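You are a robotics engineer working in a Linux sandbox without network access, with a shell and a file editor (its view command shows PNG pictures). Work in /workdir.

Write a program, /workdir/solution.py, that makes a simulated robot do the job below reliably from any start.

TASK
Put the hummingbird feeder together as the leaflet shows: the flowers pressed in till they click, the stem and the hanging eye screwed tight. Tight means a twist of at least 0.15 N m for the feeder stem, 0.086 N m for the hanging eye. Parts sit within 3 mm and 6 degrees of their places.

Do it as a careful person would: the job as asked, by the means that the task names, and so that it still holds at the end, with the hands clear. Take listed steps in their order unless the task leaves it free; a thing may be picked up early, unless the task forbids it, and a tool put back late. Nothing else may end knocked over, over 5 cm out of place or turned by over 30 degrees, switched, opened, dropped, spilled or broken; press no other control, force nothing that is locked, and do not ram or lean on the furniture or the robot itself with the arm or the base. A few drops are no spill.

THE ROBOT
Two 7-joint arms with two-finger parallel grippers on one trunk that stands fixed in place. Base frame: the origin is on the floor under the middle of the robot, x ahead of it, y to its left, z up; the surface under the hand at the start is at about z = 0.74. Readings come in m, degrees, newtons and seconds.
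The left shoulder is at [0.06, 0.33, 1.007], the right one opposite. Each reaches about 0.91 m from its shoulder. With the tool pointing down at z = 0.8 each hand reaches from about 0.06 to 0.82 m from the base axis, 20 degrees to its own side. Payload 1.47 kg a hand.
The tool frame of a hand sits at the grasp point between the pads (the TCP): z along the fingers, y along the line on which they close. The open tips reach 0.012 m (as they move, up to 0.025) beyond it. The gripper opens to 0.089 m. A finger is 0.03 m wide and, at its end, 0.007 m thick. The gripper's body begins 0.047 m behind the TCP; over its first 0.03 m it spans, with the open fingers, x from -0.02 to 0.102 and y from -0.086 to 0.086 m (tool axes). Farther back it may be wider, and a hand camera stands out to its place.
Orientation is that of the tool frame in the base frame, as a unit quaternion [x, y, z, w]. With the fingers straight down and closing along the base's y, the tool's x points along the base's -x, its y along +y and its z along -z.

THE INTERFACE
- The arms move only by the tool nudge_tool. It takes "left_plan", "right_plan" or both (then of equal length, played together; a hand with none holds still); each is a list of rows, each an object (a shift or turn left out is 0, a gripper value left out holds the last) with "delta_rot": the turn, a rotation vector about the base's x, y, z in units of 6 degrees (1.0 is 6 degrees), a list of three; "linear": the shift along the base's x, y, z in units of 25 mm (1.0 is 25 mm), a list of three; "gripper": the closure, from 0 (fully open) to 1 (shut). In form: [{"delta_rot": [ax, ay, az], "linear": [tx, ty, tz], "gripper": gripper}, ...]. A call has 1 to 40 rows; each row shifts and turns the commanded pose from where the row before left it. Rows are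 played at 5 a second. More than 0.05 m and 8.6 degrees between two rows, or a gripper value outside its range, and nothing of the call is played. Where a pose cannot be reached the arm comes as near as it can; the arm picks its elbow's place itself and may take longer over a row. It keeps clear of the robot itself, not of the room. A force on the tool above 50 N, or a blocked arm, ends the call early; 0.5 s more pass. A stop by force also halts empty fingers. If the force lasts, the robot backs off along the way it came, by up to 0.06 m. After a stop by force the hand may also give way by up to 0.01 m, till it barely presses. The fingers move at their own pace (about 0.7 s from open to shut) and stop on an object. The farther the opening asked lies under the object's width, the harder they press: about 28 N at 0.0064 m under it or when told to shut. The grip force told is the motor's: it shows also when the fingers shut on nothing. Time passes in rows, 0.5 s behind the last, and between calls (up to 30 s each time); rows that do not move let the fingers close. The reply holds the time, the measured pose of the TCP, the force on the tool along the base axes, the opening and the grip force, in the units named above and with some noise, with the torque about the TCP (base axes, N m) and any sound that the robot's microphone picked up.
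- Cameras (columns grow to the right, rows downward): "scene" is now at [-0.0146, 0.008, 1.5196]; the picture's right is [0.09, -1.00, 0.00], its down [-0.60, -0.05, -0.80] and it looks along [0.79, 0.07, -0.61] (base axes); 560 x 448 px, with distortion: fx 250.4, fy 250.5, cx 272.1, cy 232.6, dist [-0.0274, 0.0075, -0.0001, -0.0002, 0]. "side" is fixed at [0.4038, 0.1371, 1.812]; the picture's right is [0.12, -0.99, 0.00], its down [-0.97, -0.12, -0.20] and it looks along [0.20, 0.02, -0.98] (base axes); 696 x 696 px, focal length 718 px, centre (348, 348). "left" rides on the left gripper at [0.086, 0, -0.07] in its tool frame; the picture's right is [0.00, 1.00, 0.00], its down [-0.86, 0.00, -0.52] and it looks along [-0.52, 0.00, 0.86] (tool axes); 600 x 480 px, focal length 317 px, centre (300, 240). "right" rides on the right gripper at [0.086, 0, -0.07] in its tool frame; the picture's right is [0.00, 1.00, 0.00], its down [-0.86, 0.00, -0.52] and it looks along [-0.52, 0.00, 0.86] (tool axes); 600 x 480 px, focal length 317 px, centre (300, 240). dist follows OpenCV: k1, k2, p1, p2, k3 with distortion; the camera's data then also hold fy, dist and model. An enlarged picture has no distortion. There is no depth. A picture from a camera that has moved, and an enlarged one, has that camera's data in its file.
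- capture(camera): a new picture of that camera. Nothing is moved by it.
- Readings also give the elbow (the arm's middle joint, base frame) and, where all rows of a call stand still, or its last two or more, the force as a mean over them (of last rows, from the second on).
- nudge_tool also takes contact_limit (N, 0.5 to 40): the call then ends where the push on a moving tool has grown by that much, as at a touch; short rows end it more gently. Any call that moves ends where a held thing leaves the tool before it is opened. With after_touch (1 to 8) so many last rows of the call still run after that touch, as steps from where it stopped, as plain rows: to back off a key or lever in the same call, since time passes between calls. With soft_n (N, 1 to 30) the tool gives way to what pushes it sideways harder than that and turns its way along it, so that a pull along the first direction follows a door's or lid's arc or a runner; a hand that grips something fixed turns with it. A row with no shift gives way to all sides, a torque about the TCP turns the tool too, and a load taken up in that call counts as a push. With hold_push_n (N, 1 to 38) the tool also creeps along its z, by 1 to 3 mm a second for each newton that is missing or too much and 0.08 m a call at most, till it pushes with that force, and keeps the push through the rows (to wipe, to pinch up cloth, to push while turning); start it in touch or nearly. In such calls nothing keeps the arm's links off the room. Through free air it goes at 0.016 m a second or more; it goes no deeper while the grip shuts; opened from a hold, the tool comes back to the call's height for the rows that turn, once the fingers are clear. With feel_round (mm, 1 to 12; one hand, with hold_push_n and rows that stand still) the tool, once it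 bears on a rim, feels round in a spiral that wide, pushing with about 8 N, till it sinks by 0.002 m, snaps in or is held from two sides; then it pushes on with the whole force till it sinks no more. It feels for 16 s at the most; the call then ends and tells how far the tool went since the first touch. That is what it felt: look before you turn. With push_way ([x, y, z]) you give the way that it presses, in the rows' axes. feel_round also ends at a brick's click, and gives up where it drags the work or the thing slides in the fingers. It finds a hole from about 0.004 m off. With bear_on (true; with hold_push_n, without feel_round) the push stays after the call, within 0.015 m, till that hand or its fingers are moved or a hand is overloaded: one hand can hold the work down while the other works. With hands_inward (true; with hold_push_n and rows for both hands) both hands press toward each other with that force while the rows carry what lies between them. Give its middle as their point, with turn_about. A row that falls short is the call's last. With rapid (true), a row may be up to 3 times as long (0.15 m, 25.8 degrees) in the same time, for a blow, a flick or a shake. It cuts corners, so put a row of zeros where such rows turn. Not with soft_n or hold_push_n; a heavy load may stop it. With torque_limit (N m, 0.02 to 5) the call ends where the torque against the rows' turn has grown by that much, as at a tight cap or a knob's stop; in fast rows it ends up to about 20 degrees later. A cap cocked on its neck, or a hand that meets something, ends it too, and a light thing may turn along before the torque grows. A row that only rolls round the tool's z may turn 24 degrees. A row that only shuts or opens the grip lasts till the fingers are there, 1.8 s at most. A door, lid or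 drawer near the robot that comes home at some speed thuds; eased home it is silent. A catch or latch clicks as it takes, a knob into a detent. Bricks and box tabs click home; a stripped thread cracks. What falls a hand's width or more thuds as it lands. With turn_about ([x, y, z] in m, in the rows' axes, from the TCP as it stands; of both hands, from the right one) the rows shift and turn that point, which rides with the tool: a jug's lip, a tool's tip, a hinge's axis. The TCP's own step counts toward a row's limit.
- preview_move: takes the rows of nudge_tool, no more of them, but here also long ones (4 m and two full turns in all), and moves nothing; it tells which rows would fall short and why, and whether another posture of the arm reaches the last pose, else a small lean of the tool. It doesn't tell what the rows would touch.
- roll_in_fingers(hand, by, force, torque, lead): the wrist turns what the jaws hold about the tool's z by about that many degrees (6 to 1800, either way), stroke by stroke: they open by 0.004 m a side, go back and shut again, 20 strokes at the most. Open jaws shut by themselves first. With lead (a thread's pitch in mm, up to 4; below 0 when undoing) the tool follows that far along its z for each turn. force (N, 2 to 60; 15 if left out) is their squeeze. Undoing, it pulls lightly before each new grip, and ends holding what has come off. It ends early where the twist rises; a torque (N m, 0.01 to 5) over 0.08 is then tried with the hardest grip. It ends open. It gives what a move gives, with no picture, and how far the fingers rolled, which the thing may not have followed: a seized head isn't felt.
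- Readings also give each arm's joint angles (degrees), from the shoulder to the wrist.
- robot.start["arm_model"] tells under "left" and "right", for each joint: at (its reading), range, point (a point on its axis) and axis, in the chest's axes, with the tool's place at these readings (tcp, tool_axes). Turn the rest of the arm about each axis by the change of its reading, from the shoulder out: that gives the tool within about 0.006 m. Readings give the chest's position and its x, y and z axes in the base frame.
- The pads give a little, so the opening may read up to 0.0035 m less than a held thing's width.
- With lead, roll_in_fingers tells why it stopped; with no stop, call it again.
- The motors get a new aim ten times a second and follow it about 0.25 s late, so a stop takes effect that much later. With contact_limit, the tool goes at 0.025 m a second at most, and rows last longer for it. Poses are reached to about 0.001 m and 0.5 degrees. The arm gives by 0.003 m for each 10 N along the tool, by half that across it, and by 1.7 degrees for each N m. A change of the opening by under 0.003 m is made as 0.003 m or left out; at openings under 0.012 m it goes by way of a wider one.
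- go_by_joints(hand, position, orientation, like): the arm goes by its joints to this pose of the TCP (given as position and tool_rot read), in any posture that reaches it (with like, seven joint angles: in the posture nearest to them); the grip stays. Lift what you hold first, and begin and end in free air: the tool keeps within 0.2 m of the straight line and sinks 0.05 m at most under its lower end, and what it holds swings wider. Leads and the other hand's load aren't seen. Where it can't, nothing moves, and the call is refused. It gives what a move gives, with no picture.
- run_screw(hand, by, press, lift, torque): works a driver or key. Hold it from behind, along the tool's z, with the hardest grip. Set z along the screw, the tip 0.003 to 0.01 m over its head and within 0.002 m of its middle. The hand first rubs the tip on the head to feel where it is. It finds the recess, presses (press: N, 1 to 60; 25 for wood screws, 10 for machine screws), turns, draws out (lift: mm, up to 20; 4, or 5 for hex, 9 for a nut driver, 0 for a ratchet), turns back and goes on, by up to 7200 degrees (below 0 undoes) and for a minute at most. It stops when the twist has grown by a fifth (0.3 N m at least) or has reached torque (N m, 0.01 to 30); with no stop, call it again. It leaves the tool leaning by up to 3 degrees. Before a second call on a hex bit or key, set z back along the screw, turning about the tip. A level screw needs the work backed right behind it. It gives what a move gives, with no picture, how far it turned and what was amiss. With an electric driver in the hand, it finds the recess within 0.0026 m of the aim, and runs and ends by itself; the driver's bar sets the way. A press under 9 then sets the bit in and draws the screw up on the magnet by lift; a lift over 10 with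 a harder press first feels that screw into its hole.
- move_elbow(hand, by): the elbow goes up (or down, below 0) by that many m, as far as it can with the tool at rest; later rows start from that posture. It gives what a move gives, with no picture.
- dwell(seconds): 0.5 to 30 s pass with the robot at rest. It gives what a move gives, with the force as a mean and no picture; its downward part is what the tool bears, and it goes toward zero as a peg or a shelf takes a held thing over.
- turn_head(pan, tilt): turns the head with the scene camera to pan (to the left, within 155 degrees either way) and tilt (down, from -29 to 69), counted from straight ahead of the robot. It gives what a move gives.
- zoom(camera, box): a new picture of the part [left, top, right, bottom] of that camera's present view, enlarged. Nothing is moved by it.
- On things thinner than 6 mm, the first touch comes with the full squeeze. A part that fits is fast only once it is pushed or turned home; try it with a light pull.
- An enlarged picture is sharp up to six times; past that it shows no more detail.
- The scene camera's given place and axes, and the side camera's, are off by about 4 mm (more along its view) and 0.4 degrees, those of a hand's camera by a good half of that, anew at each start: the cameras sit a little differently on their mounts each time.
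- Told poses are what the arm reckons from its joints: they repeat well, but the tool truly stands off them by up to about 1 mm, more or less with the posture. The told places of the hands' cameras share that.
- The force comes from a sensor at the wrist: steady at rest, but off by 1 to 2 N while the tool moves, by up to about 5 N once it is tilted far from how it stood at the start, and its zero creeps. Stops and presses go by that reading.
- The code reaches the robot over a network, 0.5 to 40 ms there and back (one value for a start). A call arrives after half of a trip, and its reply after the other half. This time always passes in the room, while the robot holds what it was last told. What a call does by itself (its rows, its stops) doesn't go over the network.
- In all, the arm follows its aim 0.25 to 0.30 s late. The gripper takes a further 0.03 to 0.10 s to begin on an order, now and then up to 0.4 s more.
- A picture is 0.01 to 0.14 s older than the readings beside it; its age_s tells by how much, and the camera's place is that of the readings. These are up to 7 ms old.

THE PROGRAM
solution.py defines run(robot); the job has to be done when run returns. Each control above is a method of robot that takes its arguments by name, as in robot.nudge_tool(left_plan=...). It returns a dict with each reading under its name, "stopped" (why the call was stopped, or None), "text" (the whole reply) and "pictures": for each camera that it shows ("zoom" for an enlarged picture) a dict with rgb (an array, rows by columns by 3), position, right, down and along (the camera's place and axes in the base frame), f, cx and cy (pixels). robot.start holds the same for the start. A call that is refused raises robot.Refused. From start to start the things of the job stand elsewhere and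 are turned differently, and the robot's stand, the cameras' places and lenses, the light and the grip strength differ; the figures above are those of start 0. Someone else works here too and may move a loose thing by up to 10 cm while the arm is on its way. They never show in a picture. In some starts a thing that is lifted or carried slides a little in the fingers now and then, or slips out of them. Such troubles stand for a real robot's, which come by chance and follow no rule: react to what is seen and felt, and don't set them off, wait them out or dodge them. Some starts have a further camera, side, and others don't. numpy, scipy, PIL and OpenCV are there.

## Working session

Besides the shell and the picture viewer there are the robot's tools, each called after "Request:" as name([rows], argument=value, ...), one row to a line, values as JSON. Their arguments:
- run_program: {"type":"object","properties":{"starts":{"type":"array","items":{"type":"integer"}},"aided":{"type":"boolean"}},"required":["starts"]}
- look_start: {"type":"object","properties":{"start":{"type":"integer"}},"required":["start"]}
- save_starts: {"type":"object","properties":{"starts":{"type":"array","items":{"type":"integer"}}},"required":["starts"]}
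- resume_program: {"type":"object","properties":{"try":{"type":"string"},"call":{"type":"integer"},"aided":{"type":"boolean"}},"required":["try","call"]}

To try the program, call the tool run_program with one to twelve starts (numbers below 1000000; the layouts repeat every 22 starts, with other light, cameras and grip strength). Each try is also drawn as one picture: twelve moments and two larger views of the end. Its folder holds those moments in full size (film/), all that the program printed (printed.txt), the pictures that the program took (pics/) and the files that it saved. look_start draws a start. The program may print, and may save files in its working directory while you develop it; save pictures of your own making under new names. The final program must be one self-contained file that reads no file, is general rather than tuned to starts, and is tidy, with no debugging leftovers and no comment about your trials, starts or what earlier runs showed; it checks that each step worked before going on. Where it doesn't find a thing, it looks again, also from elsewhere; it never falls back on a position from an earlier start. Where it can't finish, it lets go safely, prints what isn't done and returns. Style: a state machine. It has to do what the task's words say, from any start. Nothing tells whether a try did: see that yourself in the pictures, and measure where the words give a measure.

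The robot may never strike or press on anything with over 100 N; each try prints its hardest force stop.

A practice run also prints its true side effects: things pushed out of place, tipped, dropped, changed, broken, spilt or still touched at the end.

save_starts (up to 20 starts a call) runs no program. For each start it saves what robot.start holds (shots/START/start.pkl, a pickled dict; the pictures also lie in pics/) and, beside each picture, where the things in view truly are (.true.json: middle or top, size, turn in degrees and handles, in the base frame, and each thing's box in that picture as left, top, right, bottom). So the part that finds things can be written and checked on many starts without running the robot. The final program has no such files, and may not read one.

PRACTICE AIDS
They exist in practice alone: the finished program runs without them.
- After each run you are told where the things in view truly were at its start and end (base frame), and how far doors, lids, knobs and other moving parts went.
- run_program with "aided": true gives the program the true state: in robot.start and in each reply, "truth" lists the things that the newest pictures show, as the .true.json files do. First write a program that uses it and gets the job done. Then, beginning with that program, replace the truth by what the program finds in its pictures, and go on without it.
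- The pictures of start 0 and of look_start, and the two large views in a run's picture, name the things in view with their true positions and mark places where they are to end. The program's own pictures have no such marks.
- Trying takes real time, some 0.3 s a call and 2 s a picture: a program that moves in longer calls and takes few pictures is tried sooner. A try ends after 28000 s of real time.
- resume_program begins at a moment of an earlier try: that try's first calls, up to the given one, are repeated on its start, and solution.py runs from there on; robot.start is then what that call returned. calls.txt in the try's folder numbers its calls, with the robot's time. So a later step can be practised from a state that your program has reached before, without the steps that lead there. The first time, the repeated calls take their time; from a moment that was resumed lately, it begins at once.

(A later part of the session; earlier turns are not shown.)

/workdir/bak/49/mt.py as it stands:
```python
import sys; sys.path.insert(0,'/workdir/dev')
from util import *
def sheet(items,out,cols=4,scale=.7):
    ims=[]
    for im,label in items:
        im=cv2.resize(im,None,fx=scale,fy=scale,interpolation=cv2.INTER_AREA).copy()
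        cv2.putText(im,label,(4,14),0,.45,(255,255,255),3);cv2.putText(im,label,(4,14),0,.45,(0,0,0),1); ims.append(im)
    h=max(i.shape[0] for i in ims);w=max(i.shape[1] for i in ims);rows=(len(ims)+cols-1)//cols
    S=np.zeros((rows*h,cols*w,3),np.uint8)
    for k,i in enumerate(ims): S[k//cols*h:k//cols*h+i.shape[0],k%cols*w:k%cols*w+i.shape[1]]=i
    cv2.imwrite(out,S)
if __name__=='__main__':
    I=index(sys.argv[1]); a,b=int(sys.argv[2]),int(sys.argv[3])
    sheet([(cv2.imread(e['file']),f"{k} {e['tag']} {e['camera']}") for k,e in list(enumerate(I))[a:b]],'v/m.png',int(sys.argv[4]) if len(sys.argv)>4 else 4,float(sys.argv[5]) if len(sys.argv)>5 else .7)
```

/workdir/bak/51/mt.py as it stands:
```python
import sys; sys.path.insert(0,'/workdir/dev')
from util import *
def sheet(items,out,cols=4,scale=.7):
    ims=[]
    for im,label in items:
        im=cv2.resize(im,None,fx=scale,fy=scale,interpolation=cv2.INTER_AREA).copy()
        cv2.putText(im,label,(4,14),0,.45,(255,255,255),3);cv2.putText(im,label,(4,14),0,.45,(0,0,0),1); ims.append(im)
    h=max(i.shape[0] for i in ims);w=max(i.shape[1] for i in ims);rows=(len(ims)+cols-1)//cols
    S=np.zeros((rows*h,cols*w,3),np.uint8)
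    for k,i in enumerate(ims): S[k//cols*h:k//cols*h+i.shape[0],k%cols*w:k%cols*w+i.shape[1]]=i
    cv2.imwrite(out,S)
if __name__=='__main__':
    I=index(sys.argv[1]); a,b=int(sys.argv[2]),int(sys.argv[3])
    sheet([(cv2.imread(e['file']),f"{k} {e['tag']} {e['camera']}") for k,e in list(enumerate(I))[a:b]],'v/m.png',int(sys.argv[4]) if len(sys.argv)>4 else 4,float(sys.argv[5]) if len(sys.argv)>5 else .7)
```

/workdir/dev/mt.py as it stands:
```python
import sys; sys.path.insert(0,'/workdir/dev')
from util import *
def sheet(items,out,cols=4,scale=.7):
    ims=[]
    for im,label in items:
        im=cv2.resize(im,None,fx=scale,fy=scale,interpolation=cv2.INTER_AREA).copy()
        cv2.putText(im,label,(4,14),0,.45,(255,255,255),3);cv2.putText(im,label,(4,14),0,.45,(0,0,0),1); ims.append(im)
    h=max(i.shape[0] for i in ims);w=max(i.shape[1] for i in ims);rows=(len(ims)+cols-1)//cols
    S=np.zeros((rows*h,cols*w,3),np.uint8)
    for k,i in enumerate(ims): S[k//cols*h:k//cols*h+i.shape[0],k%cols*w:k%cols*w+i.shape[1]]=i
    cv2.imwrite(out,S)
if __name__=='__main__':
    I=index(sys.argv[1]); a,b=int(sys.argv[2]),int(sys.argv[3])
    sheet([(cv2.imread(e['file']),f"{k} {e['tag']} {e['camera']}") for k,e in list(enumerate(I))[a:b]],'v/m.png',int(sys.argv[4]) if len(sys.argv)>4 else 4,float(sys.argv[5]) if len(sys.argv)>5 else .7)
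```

```bash
cd /workdir && for s in 511 514 515 518 519 520; do echo "== $s"; cat runs/053_start$s/printed.txt; grep -n -i -E "left the tool|thud|crack|stopped" runs/053_start$s/calls.txt | cut -c1-260 | head -20; done; head -5 runs/053_start511/calls.txt | cut -c1-300
```

```text
== 511
Setback in GRIP: stopped in row 3 (left hand): the held thing left the tool; the commanded pose is now the measured one
The feeder is assembled.
== 514
Setback in AIM: stopped in row 10 (left hand): the held thing left the tool; the commanded pose is now the measured one
Setback in APPROACH: the hanging eye is not as it was seen
The feeder is assembled.
== 515
Setback in GRIP: stopped in row 3 (left hand): the held thing left the tool; the commanded pose is now the measured one
Setback in GRIP: stopped in row 3 (left hand): the held thing left the tool; the commanded pose is now the measured one
The feeder is assembled.
== 518
Setback in GRIP: the fingers did not shut on the seal
The feeder is assembled.
== 519
Setback in APPROACH: the seal is not as it was seen
Setback in CHECK: the seal is not in its seat
The feeder is assembled.
== 520
Setback in AIM: stopped in row 4 (right hand): the held thing left the tool; the commanded pose is now the measured one
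Setback in GRIP: the fingers did not shut on the seal
Setback in SET_DOWN: stopped in row 11 (right hand): the held thing left the tool; the commanded pose is now the measured one
The feeder is assembled.
1 1.1 s turn_head
2 1.1 s capture
3 8.1 s nudge_tool
4 13.8 s nudge_tool
5 15.4 s go_by_joints
```

View /workdir/runs/053_start519/film.png

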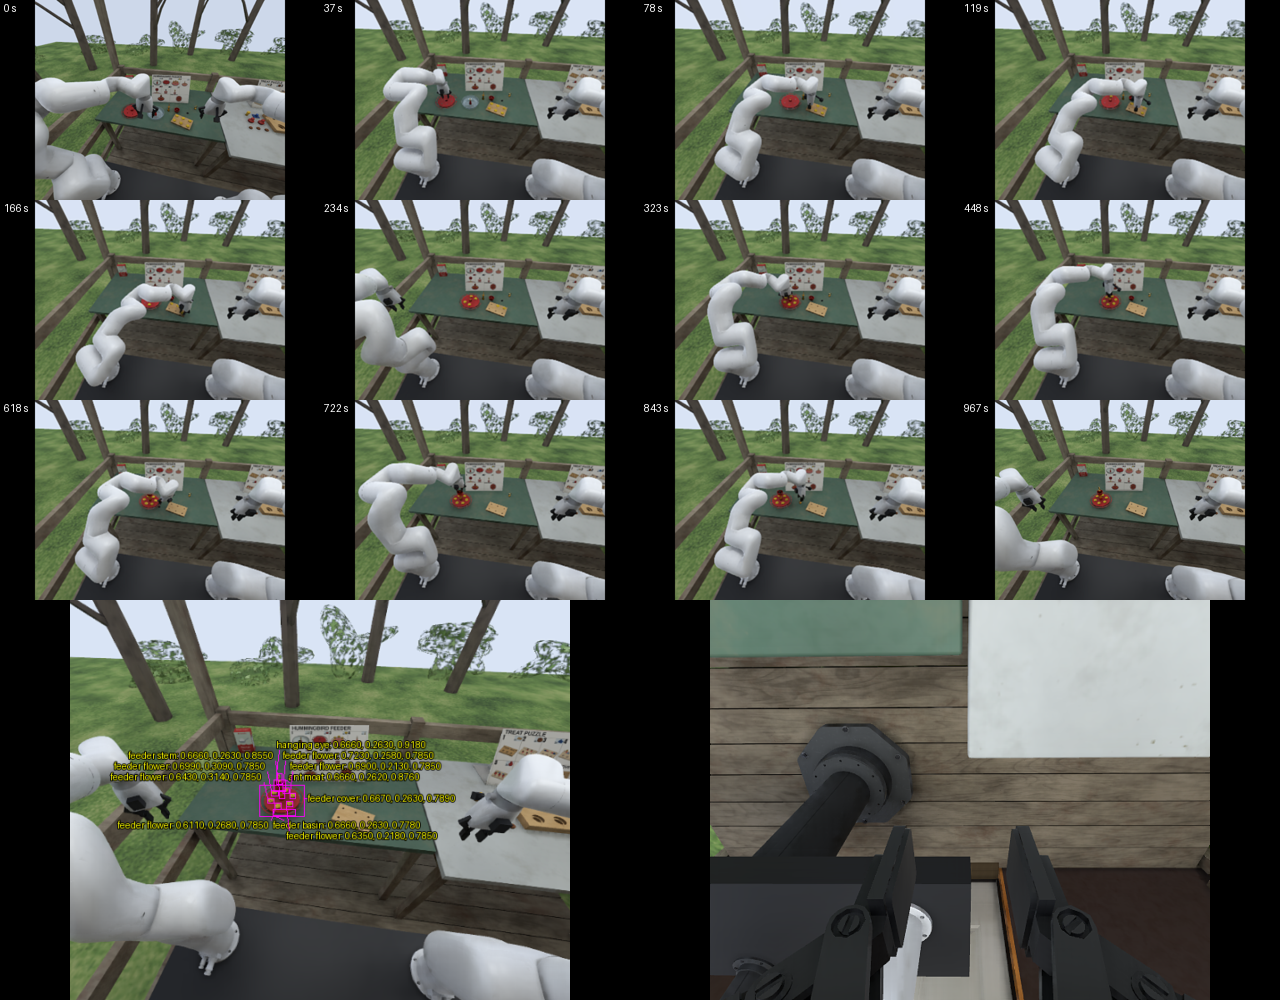

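```bash
cd /workdir && grep -n -E "^(def|class) |^    def " solution.py | sed -n '1,220p' | awk -F'[:(]' '{printf "%s:%s  ", $1, $2} END {print ""}' | sed 's/ \+def / /g' | fold -w 200; grep -n -i -E "shift|slide|drag" solution.py | head -30; ls runs/053_start519/pics | wc -l; ls runs/053_start519/film
```

```text
23:class Setback  27:def turn_z  32:def turn_y  37:def toward  41:def bearing  45:def wrap  49:def apart  53:def unit  57:def circle  63:def lathe  71:def hoop  76:def slab  84:class Shape  90: __init
__  115:class Part  121: place  124: moved  127: spun  130: turned  135: seen_from  138: carried_by  141: is_among  145: corners  149: middle  153: yaw  157: tilt  173:class Hold  182: gap  187:class 
Kind  205: hold_for  257:class Picture  258: __init__  270: project  274: rays  277: on_level  281: scale  284: box  292: sample  296: contrast  302: facing  308: silhouette  315: hidden  327: edges  
342: evidence  349:def best_shift  358:def align  397:def align_best  401:def spins_of  405:def snug  422:def cells  427:def disc  431:def grown  435:def distance_within  439:def blobs  447:def larges
t_hull  454:class Overhead  461: __init__  483: balanced  494: explain  498: overlap  501: block  519: ground  527: match  542: find  560:class Relief  563: __init__  571: around  576: clearance  579:
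 meets  585:class Feeder  588: __init__  594: at  598: parts  602: part  605: move_to  608: carries  612: filled  615: seats  619: target  627: measure_cover  644:def orientations  652:def crossing  6
58:def any_pose  682:def grounded  703:class Pose  711: axes  714: place  717: moved  720: swing  723: near  726: steps_to  734:def tip_reach  740:def finger_shape  749:def hand_points  764:def row  7
68:def clicks  772:class Arm  776: __init__  781: call  786: reading  790: at  794: gap  798: pose  805: fingers  808: grips_something  811: heading  814: wrist  818: spare_reach  821: forearm_clears 
 826: has_room  830: within_reach  838: play  845: shift  849: roll  853: open  856: bear_down  862: rows_through  872: can_follow  876: follow  883: travel  899: park  910: settle  917: look  924: ca
librate  936:class Head  941: __init__  946: look  958:class Move  969: hover  975:def holding  983:def on_end  987:def overhang  995:def spot_on_pad  1006:def ease  1019:def grip_yaws  1033:def grips
  1059:def seat_goals  1066:def table_goals  1084:def free_spots  1095:def plan_move  1097: moves  1114:def plan_nudge  1126: cost  1130: touches  1151:def viewpoints  1166:def feeder_room  1172:def b
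etter_place  1176: cost  1189:class State  1220:class Job  1227: __init__  1236: run  1260: steps_left  1264: kind  1268: things  1271: relief  1274: loose_of  1277: missing  1280: take_stock  1302: s
ight_feeder  1315: measure_feeder  1330: squeezed  1337: sense_held  1355: count_fitted  1363: is_holding  1366: park  1371: go  1384: close_on  1398: open_and_rise  1407: let_go  1421: survey  1432: 
choose  1459: locate  1469: search  1482: study  1501: draw  1521: nudge  1545: approach  1561: grip  1587: set_down  1601: aim  1632: insert  1653: fastening  1661: press  1668: screw  1695: tighten 
 1705: release  1709: check  1727: recover  1742:def run  
190:    Its foot meets the feeder at the height entry above the table, slides in to rest, and is home at seat. lean is the
249:SLIDE = (2, 2, 2, 1.5, 1.5, 1.5)
312:                cv2.fillConvexPoly(mask, quad, 1, shift=3)
349:def best_shift(strength, across):
350:    """The taps at which the edge points lie after the one shift in the picture that most of them vote for."""
351:    shifts = np.stack(np.meshgrid(TAPS[2:-2], TAPS[2:-2]), axis=-1).reshape(-1, 2)
352:    shifts = shifts[np.hypot(*shifts.T) < TAPS[-2]]
353:    taps = np.round(shifts @ across.T).astype(int) - TAPS[0]
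355:    return across @ shifts[np.argmax(votes * (1 - 0.15 * np.sum(shifts ** 2, axis=1) / TAPS[-1] ** 2))]
379:            guess = best_shift(strength, across) if sweep == 0 else np.zeros(len(points))
528:        """Slides the part's silhouette over its tint nearby. Gives how alike they are, and the part moved there."""
538:        _, likeness, _, shift = cv2.minMaxLoc(cv2.matchTemplate(window, pattern, cv2.TM_CCORR))
539:        middle = self.on_level(self.project(part.middle) + shift - reach, part.middle[2])
568:            cv2.fillConvexPoly(layer, corners[k], float(tops[k]), shift=3)
661:    Gives the part and its support. The pictures never agree exactly, so each is allowed a little shift of its own.
764:def row(shift=(0, 0, 0), turn=(0, 0, 0)):
765:    return {"linear": [float(value) / 0.025 for value in shift], "delta_rot": [float(value) / 6 for value in turn]}
845:    def shift(self, by, step=0.02, rest=0, **options):
915:            self.shift(0.7 * miss, rest=1)
1114:def plan_nudge(arms, part, shifts, table, relief):
1115:    """How the shut fingertips can shift the part into the open, from behind or else from on top; None if they cannot.
1117:    Gives an arm, its pose, the shift, and whether the fingertips are on top.
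1126:    def cost(shift):
1127:        far = min(apart(part.middle + shift, shoulder) for shoulder in SHOULDER.values())
1128:        return max(far, 0.66) / 3 - room[cells(body + np.linspace(0, 1, 6)[:, None, None] * shift)].mean()
1131:        for shift, height in product(ranked[:6], (part.middle[2], top[2] - 5 * MM)):
1132:            behind = np.min((body - part.middle) @ unit(shift)) - 14 * MM
1133:            yield np.r_[part.middle[:2], height] + behind * unit(shift), 1.3 * shift, False
1135:        follows = [shift for shift in ranked if not rolls or abs(unit(shift) @ part.axes[:, 2]) > 0.8]
1138:    for spot, shift, on_top in touches(sorted(shifts, key=cost)):
296
00_0s.png
01_37s.png
02_78s.png
03_119s.png
04_166s.png
05_234s.png
06_323s.png
07_448s.png
08_618s.png
09_722s.png
10_843s.png
11_967s.png
```

```bash
cd /workdir && cat dev/job.py
```

```text
# ---------------------------------------------------------------- The job

class State(Enum):
    SURVEY = auto()
    CHOOSE = auto()
    LOCATE = auto()
    SEARCH = auto()
    STUDY = auto()
    DRAW = auto()
    NUDGE = auto()
    APPROACH = auto()
    GRIP = auto()
    SET_DOWN = auto()
    AIM = auto()
    INSERT = auto()
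    PRESS = auto()
    SCREW = auto()
    RELEASE = auto()
    CHECK = auto()
    RECOVER = auto()
    DONE = auto()
    STUCK = auto()


SETBACKS_PER_STEP = 14
STATES_PER_STEP = 250
STATES_PER_STEP = 130  #D
FEEDER_RANGE = 0.655
LOOKOUTS = [np.array([x, y, TABLE]) for x in (0.62, 0.84) for y in (0.1, -0.15, 0.38)]
HABITS = (0, 0, 60, -60, 100, -100)
PECKS = ([np.zeros(3)], [np.zeros(3), *circle(1.5 * MM, 6)], [np.zeros(3), *circle(1.5 * MM, 6), *circle(3 * MM, 11)])
LIGHTLY = 3


class Job:
    """The state machine. Each state is the method of its name and returns the next state.

    loose are the parts known to lie about, strays the places where a missing one may be, and suspect the place where
    the part in work was left in doubt. held is that part in the hand's frame, fast whether it has been fastened.
    """

    def __init__(self, robot):
        readings = dict(robot.start)
        self.head, self.troubles = Head(robot), (Setback, robot.Refused, ValueError, cv2.error)
        self.arms = [Arm(robot, readings, side) for side in ("left", "right")]
        self.ground, self.table = np.full(GRID.shape[:2], TABLE + 0.11, np.float32), None
        self.feeder, self.loose, self.strays, self.lookouts = None, [], [], []
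        self.move = self.held = self.depth_error = self.suspect = self.hindered = self.sighted = None
        self.aims, self.fast, self.drawn, self.studied = 0, False, False, False

    def run(self):
        state, step, states, setbacks = State.SURVEY, 0, 0, 0
        while state not in (State.DONE, State.STUCK):
            if len(STEPS) - len(self.steps_left) > step:
                step, states, setbacks = step + 1, 0, 0
            for arm in self.arms:
                arm.habit = HABITS[setbacks % len(HABITS)]
            note(state.name)  #D
            try:
                state, states = getattr(self, state.name.lower())(), states + 1
            except self.troubles as trouble:
                print(f"Setback in {state.name}: {trouble}")
                if state in (State.APPROACH, State.GRIP):
                    self.move.arm.failed.append(self.move.grip)
                state, setbacks = State.RECOVER, setbacks + 1
            if setbacks > SETBACKS_PER_STEP or states > STATES_PER_STEP:
                state = State.STUCK
        if state is State.STUCK:
            self.let_go()
        print("Not done: " + ", ".join(kind.name for kind in self.steps_left) if self.steps_left
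              else "The feeder is assembled.")

    # ------------------------------------------------------------ What is known

    @property
    def steps_left(self):
        return STEPS[len(self.feeder.fitted) if self.feeder else 0:]

    @property
    def kind(self):
        return self.steps_left[0]

    @property
    def things(self):
        return self.loose + (self.feeder.parts if self.feeder else [])

    def relief(self, without=None):
        return Relief(self.ground, [part for part in self.things if part is not without])

    def loose_of(self, kind):
        return [part for part in self.loose if part.shape is kind.shape]

    def missing(self, kind):
        return self.steps_left.count(kind) - len(self.loose_of(kind))

    def take_stock(self, view, before=()):
        """Notes the loose parts that stand upright in the view, and patches that may be the next part, fallen over.

        Parts that stand where they stood before are taken first, so that a fallen lookalike is not mistaken for them.
        """
        view.explain(self.things, 7.5 * MM)
        on_block = np.abs(self.ground - TABLE - BLOCK_HEIGHT) < MM
        wanted = [kind for kind in (COVER, MOAT, FLOWER, STEM, EYE, SEAL) for _ in range(self.missing(kind))]
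        for among, kind in product((before, None), tuple(wanted)):
            height, region = (TABLE + BLOCK_HEIGHT - COVER_TOP, on_block) if kind is FLOWER else (TABLE, self.table)
            part = kind in wanted and view.find(kind.shape, height, region, among)
            if part:
                wanted.remove(kind)
                if not (kind is self.kind and view.overlap(part.middle, self.suspect)):
                    self.loose.append(part)
        if self.steps_left:
            shape, relief = self.kind.shape, self.relief()
            least = 0.2 * np.prod(np.sort(np.ptp(shape.corners, axis=0))[:2]) / CELL ** 2
            spots = [relief.meets(view, blob.mean(axis=0), 12 * MM) for blob in blobs(view.unexplained[shape.tint])
                     if len(blob) > least]
            self.strays += [spot for spot in spots if grown(self.table, -15 * MM)[cells(spot)]][:4]
        note('stock', len(self.loose), min([getattr(p, 'likeness', 1) for p in self.loose] + [1.0]), self.strays)  #D

    def sight_feeder(self, view):
        """Looks for the feeder in the view; where it is not as known, it has to be measured anew."""
        if self.feeder and self.feeder.fitted:
            seen = view.find(COVER.shape, TABLE + COVER.seat, self.table)
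        else:
            seen = view.find(CONE, TABLE, self.table)
        if seen and not self.feeder:
            self.feeder = Feeder(seen.at)
        elif seen and apart(seen.at, self.feeder.at) > 6 * MM:
            self.feeder.move_to(seen.at)
            self.feeder.measured = False
        return seen and seen.at

    def measure_feeder(self, arm):
        feeder = self.feeder
        if feeder.fitted:
            feeder.measure_cover(arm.look(feeder.part(COVER).corners, 10 * MM), arm.fingers)
        else:
            for shape, doubt in ((CONE, 14 * MM), (POST, 2 * MM)):
                part = replace(feeder.frame, shape=shape)
                picture = arm.look(part.corners, 2 * doubt + 2 * MM)
                guesses = [part, *map(part.moved, circle(doubt, 6))]
                part, support = align_best([picture], guesses, (8, 8, 0, 0, 0, 0), [arm.fingers], doubt + 2 * MM)
                note('basin', part.at, support)  #D
                if support < SOUND_FIT:
                    raise Setback("the basin's post is not where it was")
                feeder.move_to(part.at)
        feeder.measured = True
        note('feeder', feeder.at, feeder.frame.yaw, versus(feeder.frame, 'basin'))  #D

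    def squeezed(self, part):
        """The ovals that the rubber seal may be between the fingers; none for the other parts."""
        across, widths = self.move.arm.pose.axes[:, 1] @ part.axes, self.move.arm.gap + MM * np.arange(2)
        squeezes = [np.eye(3) - np.outer(across, across) * (1 - width / self.move.hold.span) for width in widths]
        return [replace(part, shape=Shape("rubber", SEAL.shape.bodies[0] @ squeeze))
                for squeeze in squeezes if self.move.kind is SEAL]

    def sense_held(self, picture):
        """Measures how the part sits in the fingers now, and tells whether it was seen there."""
        pose, fingers = self.move.arm.pose, [self.move.arm.fingers]
        was = self.held.carried_by(pose)
        part, support = align_best([picture], self.squeezed(was) or [was], snug(was), fingers, 6 * MM)
        note('held', (part.at - was.at) @ pose.axes / MM, support)  #D
        if support < GOOD_FIT or apart(part.at, was.at) > 1.6 * MM:
            was = replace(was, shape=part.shape)
            part, support = align([picture], was, SLIDE, fingers, 10 * MM)
            if support < GOOD_FIT:
                pivot = was.place(UP * self.move.hold.height)
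                swung = [was.turned(pivot, angle * pose.axes[:, 1]) for angle in range(-40, 41, 10)]
                part, support = max((part, support), align_best([picture], swung, ANY_POSE, fingers), key=second)
            if support < SOUND_FIT:
                return False
            part = part.moved(-pose.axes @ self.depth_error)
            note('slid', (part.at - was.at) @ pose.axes / MM, part.axes[:, 2] @ pose.axes - was.axes[:, 2] @ pose.axes, support)  #D
        self.held = part.seen_from(pose)
        note('held is', versus(part, self.move.kind.name))  #D
        return True

    def count_fitted(self, seat):
        self.feeder.fitted.append(seat.seen_from(self.feeder.frame))
        self.suspect, self.fast, self.drawn = None, False, False
        for arm in self.arms:
            arm.failed.clear()

    # ------------------------------------------------------------ Moving

    def is_holding(self):
        return self.held is not None and self.move.arm.grips_something()

    def park(self, but=None):
        for arm in self.arms:
            if arm is not but:
                arm.park(self.relief())

    def go(self, arm, pose, gap):
        """Brings an empty hand to the pose, with the other one out of the way."""
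        self.park(but=arm)
        if abs(arm.gap - gap) > 3 * MM:
            arm.open(gap)
        if arm.pose.near(pose):
            arm.follow([pose])
        else:
            arm.travel(pose, self.relief())
        if arm.camera_offset is None:
            arm.calibrate()
            arm.open(gap)

    def close_on(self, move):
        """Lowers the open hand from where it hovers and shuts it on the part."""
        arm, kind, span = move.arm, move.kind, move.hold.span
        arm.settle(np.r_[move.grip.at[:2], arm.at[2]])
        for limit in (4, 7):
            if arm.at[2] > move.grip.at[2] + 2 * MM:
                arm.shift(UP * (move.grip.at[2] - arm.at[2]), 4 * MM, 1, contact_limit=limit)
        if arm.at[2] > move.grip.at[2] + 3 * MM:
            raise Setback(f"the fingers met something on their way to the {kind.name}")
        arm.settle(move.grip.at)
        arm.open(span - 5 * MM if kind is SEAL else 0)
        note('gap', arm.gap, arm.reading('grip_force'), arm.reading('contact_force'))  #D
        if not (arm.grips_something() and (0 if kind is EYE else span - 7 * MM) < arm.gap < span + 3 * MM):
            raise Setback(f"the fingers did not shut on the {kind.name}")

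    def open_and_rise(self):
        arm, hold = self.move.arm, self.move.hold
        self.held = None
        arm.open(max(arm.gap, hold.span) + 8 * MM)
        rise = self.move.kind.shape.height - hold.height + hold.room + 20 * MM
        clear = arm.within_reach(arm.pose.moved(UP * rise))
        arm.shift(UP * 10 * MM, rest=1)
        arm.follow([clear], 0.015)

    def let_go(self):
        """Puts down what is held and takes the hands away."""
        def put_down():
            if self.recover() is State.SET_DOWN:
                self.set_down()

        for way_out in (put_down, put_down, self.park):
            try:
                way_out()
            except self.troubles as trouble:
                print(f"Setback in letting go: {trouble}")

    # ------------------------------------------------------------ States: finding and choosing

    def survey(self):
        self.move = self.hindered = None
        self.park()
        view = self.head.look()
        self.ground, self.table = view.ground()
        before, self.loose, self.lookouts, self.studied = self.loose, [], list(LOOKOUTS), False
        self.strays = [] if self.suspect is None else [self.suspect]
        self.sighted = self.sight_feeder(view)
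        self.take_stock(view, before)
        return State.CHOOSE

    def choose(self):
        if not self.steps_left:
            return State.DONE
        if not self.feeder:
            return State.SEARCH
        kind, feeder, parts = self.kind, self.feeder, self.loose_of(self.kind)
        if not feeder.measured and not (kind is COVER and all(apart(part.at, feeder.at) < 0.15 for part in parts)):
            return State.SEARCH if self.sighted is None else State.LOCATE
        if self.missing(kind) and self.strays:
            return State.STUDY
        if not parts:
            return State.SEARCH
        if feeder.fitted and apart(feeder.at, SHOULDER["left"]) > FEEDER_RANGE and not self.drawn:
            return State.DRAW
        parts.sort(key=lambda part: apart(part.at, SHOULDER["left"]) - part.tilt)
        for part in parts:
            relief = self.relief(without=part)
            self.move = (feeder.measured and plan_move(self.arms, kind, part, relief, seats=feeder.seats(kind))
                         or plan_move(self.arms, kind, part, relief, table=self.table))
            if self.move:
                note('move', kind.name, self.move.arm.side, self.move.grip, self.move.goal, bool(self.move.seat), part.seen_from(self.move.grip).carried_by(self.move.goal).tilt)  #D
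                return State.APPROACH
        self.hindered, self.suspect = parts[0], parts[0].middle
        if not self.studied:
            return State.SURVEY
        beside = apart(self.suspect, feeder.at) < 0.17 and not feeder.carries(self.hindered)
        return State.DRAW if beside and feeder.fitted and not self.drawn else State.NUDGE

    def locate(self):
        """Measures the feeder from close by, which also tells how far off the head camera is."""
        top = max(part.corners[:, 2].max() for part in self.feeder.parts)
        arm, poses = viewpoints(self.arms[:1], np.r_[self.feeder.at[:2], top], 0.135, self.relief())
        self.go(arm, poses[0], FULL_GAP)
        self.measure_feeder(arm)
        if self.sighted is not None:
            self.head.offset[:2] += (self.feeder.at - self.sighted)[:2]
        note('head offset', self.head.offset)  #D
        return State.SURVEY

    def search(self):
        """Looks over the table with the hand cameras for what the head camera does not show."""
        if not self.lookouts:
            found = self.feeder and self.feeder.measured
            raise Setback(f"the {self.kind.name if found else 'basin'} is nowhere to be seen")
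        arm, poses = viewpoints(self.arms, self.lookouts.pop(0), 0.3, self.relief())
        self.go(arm, poses[0], FULL_GAP)
        view = Overhead([arm.look(GRID[::40, ::40].reshape(-1, 3), 0)])
        if not (self.feeder and self.feeder.measured) and self.sight_feeder(view) is not None:
            return State.LOCATE
        self.take_stock(view)
        return State.CHOOSE

    def study(self):
        """Finds out from two viewpoints whether a stray patch is the next part, and how it lies."""
        kind, spot, pictures = self.kind, self.strays.pop(0), []
        arm, poses = viewpoints(self.arms, spot, 0.28 if kind is COVER else 0.18, self.relief(), (-0.045, 0.045))
        for pose in poses:
            self.go(arm, pose, FULL_GAP)
            pictures.append(arm.look(spot[None], np.ptp(kind.shape.corners, axis=0).max() / 2 + 0.045))
        part, support = any_pose(pictures, kind, spot, self.things)
        note('study', spot, support, part and (part.at, part.tilt, bearing(part.axes[:, 2]), versus(part, kind.name)))  #D
        self.suspect, self.studied = None, True
        if support < SURE_FIT:
            return State.CHOOSE
        for seat in self.feeder.seats(kind):
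            if self.fast and np.linalg.norm(part.at - seat.at) < 3 * MM and part.tilt < NEARLY_UPRIGHT:
                self.count_fitted(seat)
                return State.SURVEY
        self.loose.append(grounded(part, self.ground, (pictures[0].eye + pictures[1].eye) / 2))
        note('grounded', versus(self.loose[-1], kind.name))  #D
        self.suspect = None if part.tilt < NEARLY_UPRIGHT else part.middle
        return State.CHOOSE

    def draw(self):
        """Slides the feeder to where the left hand reaches it better, or away from a part that it hinders."""
        kind = next(kind for kind in (MOAT, STEM, COVER) if kind not in self.steps_left)
        part, avoid, self.drawn = self.feeder.part(kind), self.hindered and self.hindered.middle, True
        shift = better_place(self.feeder.at, self.table, Relief(self.ground, self.loose), avoid) - self.feeder.at
        relief = Relief(self.ground, [thing for thing in self.things if thing.shape is not kind.shape])
        ways = grips(self.arms[:1], kind, kind.holds[0], part, 0, False, relief) if shift.any() else []
        note('draw', shift)  #D
        if not ways:
            return State.CHOOSE
        _, arm, grip = ways[0]
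        self.move = Move(kind, kind.holds[0], arm, part, grip, grip.moved(shift))
        self.go(arm, self.move.hover, self.move.hold.gap)
        self.close_on(self.move)
        self.feeder.measured = False
        arm.follow([self.move.goal], 6 * MM)
        self.feeder.move_to(self.feeder.at + shift)
        self.open_and_rise()
        self.measure_feeder(arm)
        return State.SURVEY

    def nudge(self):
        """Shifts a part that cannot be gripped as it lies into the open. If it lies on the feeder, that may follow."""
        part, shifts, self.drawn = self.hindered, circle(0.05, 24), False
        if self.feeder.carries(part):
            room = feeder_room(self.table, Relief(self.ground, [other for other in self.loose if other is not part]))
            shifts = shifts[room[cells(self.feeder.at + shifts)] > 0]
        plan = plan_nudge(self.arms, part, shifts, self.table, self.relief(without=part))
        if not plan:
            raise Setback(f"there is no way to take the {self.kind.name}")
        arm, pose, shift, on_top = plan
        note('nudge', arm.side, pose, shift, on_top)  #D
        arm.failed.append(pose)
        self.go(arm, pose.moved(UP * 20 * MM), 0)
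        touched = arm.shift(-UP * (27 if on_top else 20) * MM, 1.5 * MM, contact_limit=2.5)["stopped"]
        if not on_top:
            arm.shift(shift, 4 * MM, contact_limit=8)
        elif touched:
            arm.bear_down(5)
            arm.shift(shift, 3 * MM, hold_push_n=5, push_way=[0, 0, -1])
        note('nudged', (arm.at - pose.at) / MM, arm.reading('contact_force'))  #D
        self.suspect = self.suspect + (arm.at - pose.at) * [0.6, 0.6, 0]
        arm.shift(UP * 20 * MM, 4 * MM)
        return State.SURVEY

    # ------------------------------------------------------------ States: taking and carrying

    def approach(self):
        move, part, kind = self.move, self.move.part, self.move.kind
        self.suspect = part.middle
        self.go(move.arm, move.hover, move.hold.gap)
        picture = move.arm.look(part.corners, 14 * MM)
        guesses, slack = (spins_of(part), UPRIGHT) if part.tilt < NEARLY_UPRIGHT else ([part], snug(part))
        seen, support = align_best([picture], guesses, slack, [move.arm.fingers], 12 * MM)
        note('look', (seen.middle - part.middle) / MM, support, versus(seen, kind.name))  #D
        if support < (SOUND_FIT if self.studied else SURE_FIT):
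            raise Setback(f"the {kind.name} is not as it was seen")
        self.loose[self.loose.index(part)] = move.part = seen
        turned = kind is EYE and abs(seen.axes[:, 0] @ part.axes[:, 1]) > 0.07
        move.grip = move.grip.moved(seen.middle - part.middle)
        if turned or apart(seen.middle, part.middle) > 6 * MM or move.arm.spare_reach(move.hover) < -2 * MM:
            return State.CHOOSE
        return State.GRIP

    def grip(self):
        move, arm, kind = self.move, self.move.arm, self.move.kind
        self.close_on(move)
        pose, fingers = arm.pose, [arm.fingers]
        off_centre = pose.axes[:, 1] @ (move.part.place(UP * move.hold.height) - pose.at)
        part = expected = move.part.moved(-off_centre * pose.axes[:, 1])
        picture = arm.look(part.corners, 8 * MM)
        guesses = self.squeezed(part) or (spins_of(part) if kind is FLOWER or part.tilt < NEARLY_UPRIGHT else [part])
        part, support = align_best([picture], guesses, snug(part), fingers, 5 * MM)
        if support < GOOD_FIT:
            part, support = align_best([picture], guesses, ANY_POSE, fingers, 6 * MM)
        note('gripped', part.seen_from(pose).at / MM, support, versus(part, kind.name))  #D
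        if support < GOOD_FIT and not move.seat and expected.tilt > NEARLY_UPRIGHT:
            part = expected
        elif support < SOUND_FIT:
            raise Setback(f"the {kind.name} is not between the fingers")
        if part.is_among(self.feeder.parts):
            raise Setback(f"this {kind.name} is already fitted")
        self.depth_error = (align([picture], part, SLIDE, fingers, 2 * MM)[0].middle - part.middle) @ pose.axes
        note('bias', self.depth_error / MM)  #D
        self.held, self.aims, self.fast = part.seen_from(pose), 0, False
        self.loose.remove(move.part)
        if move.seat and apart(part.at, move.seat.at) < 4 * MM and part.at[2] < TABLE + kind.rest + 3 * MM:
            return self.fastening()
        self.suspect = None
        arm.follow([pose.moved(UP * 20 * MM)], 0.01)
        return State.AIM if move.seat else State.SET_DOWN

    def set_down(self):
        move, arm = self.move, self.move.arm
        planned = move.part.seen_from(move.grip).carried_by(move.goal)
        arm.travel(arm.within_reach(move.goal.moved(UP * 20 * MM)), self.relief(), self.held)
        if planned.tilt < NEARLY_UPRIGHT:
            self.sense_held(arm.look(self.held.carried_by(arm.pose).corners, 12 * MM))
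            arm.follow([holding(self.held, planned.at + UP * 16 * MM, move.goal.yaw)])
        above = self.held.carried_by(arm.pose).corners[:, 2].min() - planned.corners[:, 2].min()
        arm.shift(-UP * (above + 4 * MM), 2 * MM, contact_limit=2.5)
        note('set down', (self.held.carried_by(arm.pose).at - planned.at) / MM)  #D
        self.loose.append(planned)
        self.suspect = None if planned.tilt < NEARLY_UPRIGHT else planned.middle
        self.open_and_rise()
        return State.SURVEY

    def aim(self):
        """Holds the part just short of its seat, and measures both in one picture."""
        move, arm, kind, relief = self.move, self.move.arm, self.move.kind, self.relief()
        if self.aims == len(PECKS):
            raise Setback(f"the {kind.name} does not go in")
        target = self.feeder.target(kind, move.seat)
        foot = np.r_[move.seat.at[:2], TABLE + max(kind.entry + 14 * MM, 0.09 * (kind is COVER))]
        if kind is not COVER:
            sight = move.goal.axes @ SIGHT
            hides = max(0, sight @ toward(move.goal.yaw) / sight[2] * (target.middle[2] - foot[2]))
            foot -= (move.hold.span / 2 + 2 * MM + hides) * toward(move.goal.yaw)
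        arm.travel(arm.within_reach(holding(self.held, foot, move.goal.yaw)), relief, self.held)
        picture = arm.look(np.vstack([self.held.carried_by(arm.pose).corners, target.corners]), 10 * MM)
        if not self.sense_held(picture):
            raise Setback(f"the {kind.name} is not to be seen in the fingers")
        if kind is not COVER:
            others = [arm.fingers, self.held.carried_by(arm.pose)]
            guesses = [target, *map(target.moved, circle(4 * MM, 6))]
            seen, support = align_best([picture], guesses, (5, 5, 0, 0, 0, 0), others)
            note('target', (seen.at - target.at) / MM, support)  #D
            if support < SOUND_FIT:
                raise Setback(f"the place for the {kind.name} is not where it was")
            move.seat = move.seat.moved(seen.at - target.at)
            self.feeder.move_to(self.feeder.at + seen.at - target.at)
        home = holding(self.held, move.seat.at, move.goal.yaw)
        if abs(home.lean) > kind.lean + 15 or relief.clearance(home.place(hand_points(arm.gap)), 0) < -2 * MM:
            raise Setback(f"the {kind.name} has slid too far in the fingers")
        self.aims += 1
        return State.INSERT

    # ------------------------------------------------------------ States: fitting

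    def insert(self):
        """Lowers the part into its seat; where it meets the rim instead, tries close beside."""
        move, arm, kind = self.move, self.move.arm, self.move.kind
        for aside in PECKS[self.aims - 1]:
            above = holding(self.held, np.r_[move.seat.at[:2], TABLE + kind.entry + 4 * MM] + aside, move.goal.yaw)
            arm.follow([replace(above, at=np.r_[above.at[:2], arm.at[2]]), above], 0.01)
            arm.settle(above.at)
            rest = above.at[2] - 4 * MM - kind.entry + kind.rest
            for limit in (3, 6):
                reply = arm.shift(UP * (rest - 6 * MM - arm.at[2]), 2.5 * MM, contact_limit=limit)
                self.fast |= clicks(reply)
                note('down', aside / MM, (arm.at[2] - rest) / MM, arm.reading('contact_force'), bool(reply['stopped']), reply.get('heard'))  #D
                if not self.is_holding():
                    self.suspect = move.seat.middle
                    raise Setback(f"the {kind.name} has left the fingers")
                if not (reply["stopped"] or self.fast) and arm.at[2] < rest - 3 * MM:
                    raise Setback(f"the {kind.name} met nothing where the feeder should be")
                if arm.at[2] < rest + 3 * MM:
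                    return self.fastening()
            arm.shift(UP * (above.at[2] - arm.at[2]), 5 * MM)
        return State.AIM

    def fastening(self):
        """Takes note that the part now sits on the feeder, and gives the state that fastens it."""
        move, kind = self.move, self.move.kind
        move.part = self.held.carried_by(move.arm.pose)
        self.held, self.suspect = None, move.seat.middle
        self.fast |= kind is not FLOWER and not kind.twist
        return State.SCREW if kind.twist else State.PRESS if kind is FLOWER else State.RELEASE

    def press(self):
        for force in (18, 26, 36):
            if not self.fast:
                self.fast = clicks(self.move.arm.bear_down(force))
                note('press', force, self.fast, self.move.arm.reading('contact_force'), self.move.arm.at)  #D
        self.move.arm.bear_down(LIGHTLY)
        return State.RELEASE

    def screw(self):
        """Turns the part down in half turns about its own axis, then tightens it."""
        move, arm, kind = self.move, self.move.arm, self.move.kind
        axis = np.r_[move.part.at[:2], move.goal.at[2] + kind.rest - kind.seat]
        end, turned = arm.heading(axis) - 90, 0.0
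        askew = apart(axis, arm.at) > 1.5 * MM or np.hypot(arm.pose.lean, arm.pose.bank) > 2
        note('axis', (axis - arm.at) / MM, arm.pose.lean, arm.pose.bank)  #D
        while turned < 2400:
            if askew or arm.pose.yaw < end + 30:
                lower = min(turned / 360 * PITCH, kind.rest - kind.seat)
                fresh = Pose(axis - UP * lower, arm.pose.yaw + 180 * (arm.pose.yaw < end + 30))
                arm.open(move.hold.gap)
                if askew:
                    arm.follow([replace(fresh, yaw=arm.pose.yaw)], 4 * MM)
                arm.roll(fresh.yaw - arm.pose.yaw)
                arm.settle(fresh.at)
                arm.open(0)
                if not arm.grips_something():
                    raise Setback(f"the {kind.name} is no longer between the fingers")
            yaw, askew = arm.pose.yaw, False
            arm.play([row()] * 3, hold_push_n=LIGHTLY)
            stopped = arm.roll(end - yaw, 15, hold_push_n=LIGHTLY, torque_limit=0.065)["stopped"]
            note('stroke', turned + yaw - arm.pose.yaw, arm.at, arm.gap, arm.reading('contact_force'), arm.reading('torque'), bool(stopped))  #D
            if stopped and self.tighten():
                self.fast = True
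                return State.RELEASE
            turned += max(yaw - arm.pose.yaw, 30)
        raise Setback(f"the {kind.name} does not get tight")

    def tighten(self):
        """Turns on by small steps, bearing down so that the basin cannot follow. Tells whether it is safely tight."""
        arm, tight, twists = self.move.arm, self.move.kind.twist, [0.0]
        arm.bear_down(14)
        while len(twists) < 15 and twists[-1] < 1.6 * tight:
            arm.play([row(turn=-3 * UP), row(), row()])
            twists.append(float(arm.reading("torque")[2]))
        note('twists', twists, arm.reading('contact_force'))  #D
        arm.bear_down(LIGHTLY)
        return max(twists) >= 1.3 * tight

    def release(self):
        self.open_and_rise()
        return State.CHECK

    def check(self):
        """Counts the part as fitted only when it is seen in its seat."""
        move, arm, kind, feeder = self.move, self.move.arm, self.move.kind, self.feeder
        seat = min(feeder.seats(kind), key=lambda one: apart(one.at, move.seat.at)).seen_from(feeder.frame)
        feeder.fitted.append(seat)
        try:
            self.measure_feeder(arm)
        finally:
            feeder.fitted.remove(seat)
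        seat = seat.carried_by(feeder.frame)
        part = feeder.target(kind, seat) if kind is COVER else seat
        others = [arm.fingers] + ([feeder.part(STEM)] if kind is SEAL else [])
        seen, support = align_best([arm.look(part.corners, 8 * MM)], spins_of(part), SEATED, others, 5 * MM)
        note('check', (seen.at - part.at) / MM, support)  #D
        if support < SOUND_FIT or np.linalg.norm(seen.at - part.at) > (6 if self.fast else 2.8) * MM:
            raise Setback(f"the {kind.name} is not in its seat")
        self.count_fitted(seat)
        return State.SURVEY

    def recover(self):
        """Brings a held part back to where it was taken or, if that fails, puts it down right there; starts afresh."""
        move = self.move
        if self.feeder:
            self.feeder.measured = False
        if self.is_holding():
            if move.goal is not move.grip:
                move.goal, move.seat = move.grip, None
                return State.SET_DOWN
            move.arm.shift(UP * (TABLE - move.arm.at[2]), 4 * MM, contact_limit=4)
        if move:
            self.open_and_rise()
        return State.SURVEY


def run(robot):
    Job(robot).run()
```

```bash
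cd /workdir && cat dev/hv.py; ls runs/053_start519/pics | grep png | tr '\n' ' ' | fold -w 220; echo; awk '$2>560 && $2<790 {printf "%s@%d:%s ", $1,$2,substr($4,1,4)}' runs/053_start519/calls.txt | fold -w 220
```

```text
# hv.py RUN t0 t1 [cols scale]: hand pictures of an unlogged run
import sys,glob,json,re; sys.path.insert(0,'/workdir/dev')
from mt import *
d='runs/'+sys.argv[1]; fs=sorted(glob.glob(d+'/pics/*_zoom.json'),key=lambda f:int(re.findall(r'(\d+)_zoom',f)[0])); out=[]
for f in fs:
    j=json.load(open(f)); n=int(re.findall(r'(\d+)_zoom',f)[0]); p=j.get('position')
    if p[0]>.2 and int(sys.argv[2])<=n<=int(sys.argv[3]): out.append((cv2.imread(f[:-4]+'png'),f"{n} {np.round(p,3)}"))
print(len(out)); sheet(out[:16],'v/m.png',int(sys.argv[4]) if len(sys.argv)>4 else 4,float(sys.argv[5]) if len(sys.argv)>5 else .5)
000_left.png 000_right.png 000_scene.png 000_side.png 002_scene.png 008_zoom.png 009_zoom.png 013_zoom.png 015_zoom.png 016_zoom.png 019_zoom.png 020_zoom.png 025_zoom.png 031_zoom.png 036_zoom.png 044_zoom.png 045_zoom.
png 048_zoom.png 049_zoom.png 054_zoom.png 057_zoom.png 063_zoom.png 068_zoom.png 078_zoom.png 079_zoom.png 082_zoom.png 083_zoom.png 088_zoom.png 091_zoom.png 101_zoom.png 106_zoom.png 117_zoom.png 118_zoom.png 121_zoom
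.png 122_zoom.png 127_zoom.png 130_zoom.png 138_zoom.png 142_zoom.png 152_zoom.png 153_zoom.png 155_zoom.png 156_zoom.png 161_zoom.png 175_zoom.png 179_zoom.png 187_zoom.png 188_zoom.png 191_zoom.png 192_zoom.png 196_zoo
m.png 199_zoom.png 208_zoom.png 212_zoom.png 222_zoom.png 223_zoom.png 226_zoom.png 227_zoom.png 231_zoom.png 234_zoom.png 248_zoom.png 253_zoom.png 267_zoom.png 268_zoom.png 270_zoom.png 271_zoom.png 274_zoom.png 285_zo
om.png 289_zoom.png 297_zoom.png 298_zoom.png 302_zoom.png 305_zoom.png 319_zoom.png 323_zoom.png 390_zoom.png 391_zoom.png 394_zoom.png 395_zoom.png 399_zoom.png 410_zoom.png 415_zoom.png 426_zoom.png 427_zoom.png 429_z
oom.png 430_zoom.png 436_zoom.png 438_zoom.png 441_zoom.png 449_zoom.png 453_zoom.png 460_zoom.png 461_zoom.png 466_zoom.png 471_zoom.png 472_zoom.png 475_zoom.png 477_zoom.png 478_zoom.png 479_zoom.png 480_zoom.png 483_
zoom.png 485_zoom.png 501_zoom.png 503_zoom.png 504_zoom.png 508_zoom.png 510_zoom.png 514_zoom.png 522_zoom.png 526_zoom.png 534_zoom.png 535_zoom.png 540_zoom.png 541_zoom.png 544_zoom.png 546_zoom.png 547_zoom.png 549
_zoom.png 551_zoom.png 555_zoom.png 565_zoom.png 574_zoom.png 575_zoom.png 578_zoom.png 580_zoom.png 585_zoom.png 594_zoom.png 598_zoom.png 605_zoom.png 612_zoom.png 613_zoom.png 615_zoom.png 616_zoom.png 621_zoom.png 62
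4_zoom.png 627_zoom.png 631_zoom.png 638_zoom.png 639_zoom.png 643_zoom.png 657_zoom.png 661_zoom.png 670_zoom.png 730_zoom.png 731_zoom.png 733_zoom.png 734_zoom.png 
397@560:nudg 398@561:nudg 399@562:nudg 400@563:nudg 401@564:nudg 402@565:nudg 403@566:nudg 404@566:zoom 405@567:nudg 406@572:nudg 407@573:nudg 408@573:zoom 409@574:nudg 410@576:nudg 411@577:nudg 412@578:nudg 413@580:nudg
 414@584:nudg 415@584:zoom 416@584:zoom 417@585:prev 418@586:nudg 419@591:nudg 420@591:zoom 421@592:nudg 422@593:nudg 423@594:nudg 424@599:nudg 425@599:zoom 426@599:zoom 427@601:nudg 428@606:nudg 429@606:zoom 430@610:nud
g 431@610:zoom 432@610:zoom 433@611:zoom 434@611:zoom 435@618:nudg 436@618:zoom 437@619:nudg 438@619:zoom 439@622:nudg 440@626:nudg 441@627:nudg 442@628:nudg 443@630:nudg 444@631:nudg 445@633:nudg 446@633:nudg 447@634:nu
dg 448@635:nudg 449@637:nudg 450@641:nudg 451@642:nudg 452@643:nudg 453@644:nudg 454@644:zoom 455@648:nudg 456@648:zoom 457@648:zoom 458@650:nudg 459@655:nudg 460@655:zoom 461@657:nudg 462@657:zoom 463@659:prev 464@660:n
udg 465@662:nudg 466@662:zoom 467@664:nudg 468@665:nudg 469@666:nudg 470@667:nudg 471@668:nudg 472@669:nudg 473@669:nudg 474@669:zoom 475@671:nudg 476@675:nudg 477@676:nudg 478@676:zoom 479@678:nudg 480@679:nudg 481@682:
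nudg 482@683:nudg 483@684:nudg 484@685:nudg 485@685:zoom 486@685:zoom 487@686:nudg 488@687:nudg 489@688:nudg 490@692:nudg 491@692:zoom 492@692:zoom 493@695:nudg 494@698:nudg 495@698:zoom 496@703:nudg 497@703:zoom 498@703
:zoom 499@708:nudg 500@708:zoom 501@709:nudg 502@709:zoom 503@712:prev 504@713:nudg 505@716:nudg 506@716:zoom 507@717:nudg 508@719:nudg 509@720:nudg 510@721:nudg 511@722:nudg 512@723:nudg 513@724:nudg 514@726:nudg 515@72
6:zoom 516@727:nudg 517@732:nudg 518@739:nudg 519@742:nudg 520@743:nudg 521@744:nudg 522@745:nudg 523@749:nudg 524@749:zoom 525@749:zoom 526@751:nudg 527@755:nudg 528@755:zoom 529@757:nudg 530@757:zoom 531@759:prev 532@7
60:nudg 533@761:nudg 534@761:zoom 535@762:nudg 536@763:nudg 537@765:nudg 538@766:nudg 539@767:nudg 540@768:nudg 541@769:nudg 542@770:nudg 543@770:zoom 544@771:nudg 545@776:nudg 546@777:nudg 547@777:zoom 548@778:nudg 549@
780:nudg 550@781:nudg 551@782:nudg 552@784:nudg 553@785:nudg 554@785:zoom 555@786:nudg 556@787:nudg 
```

```bash
cd /workdir && python3 dev/hv.py 053_start519 453 565 4 .5
```

```text
18
```

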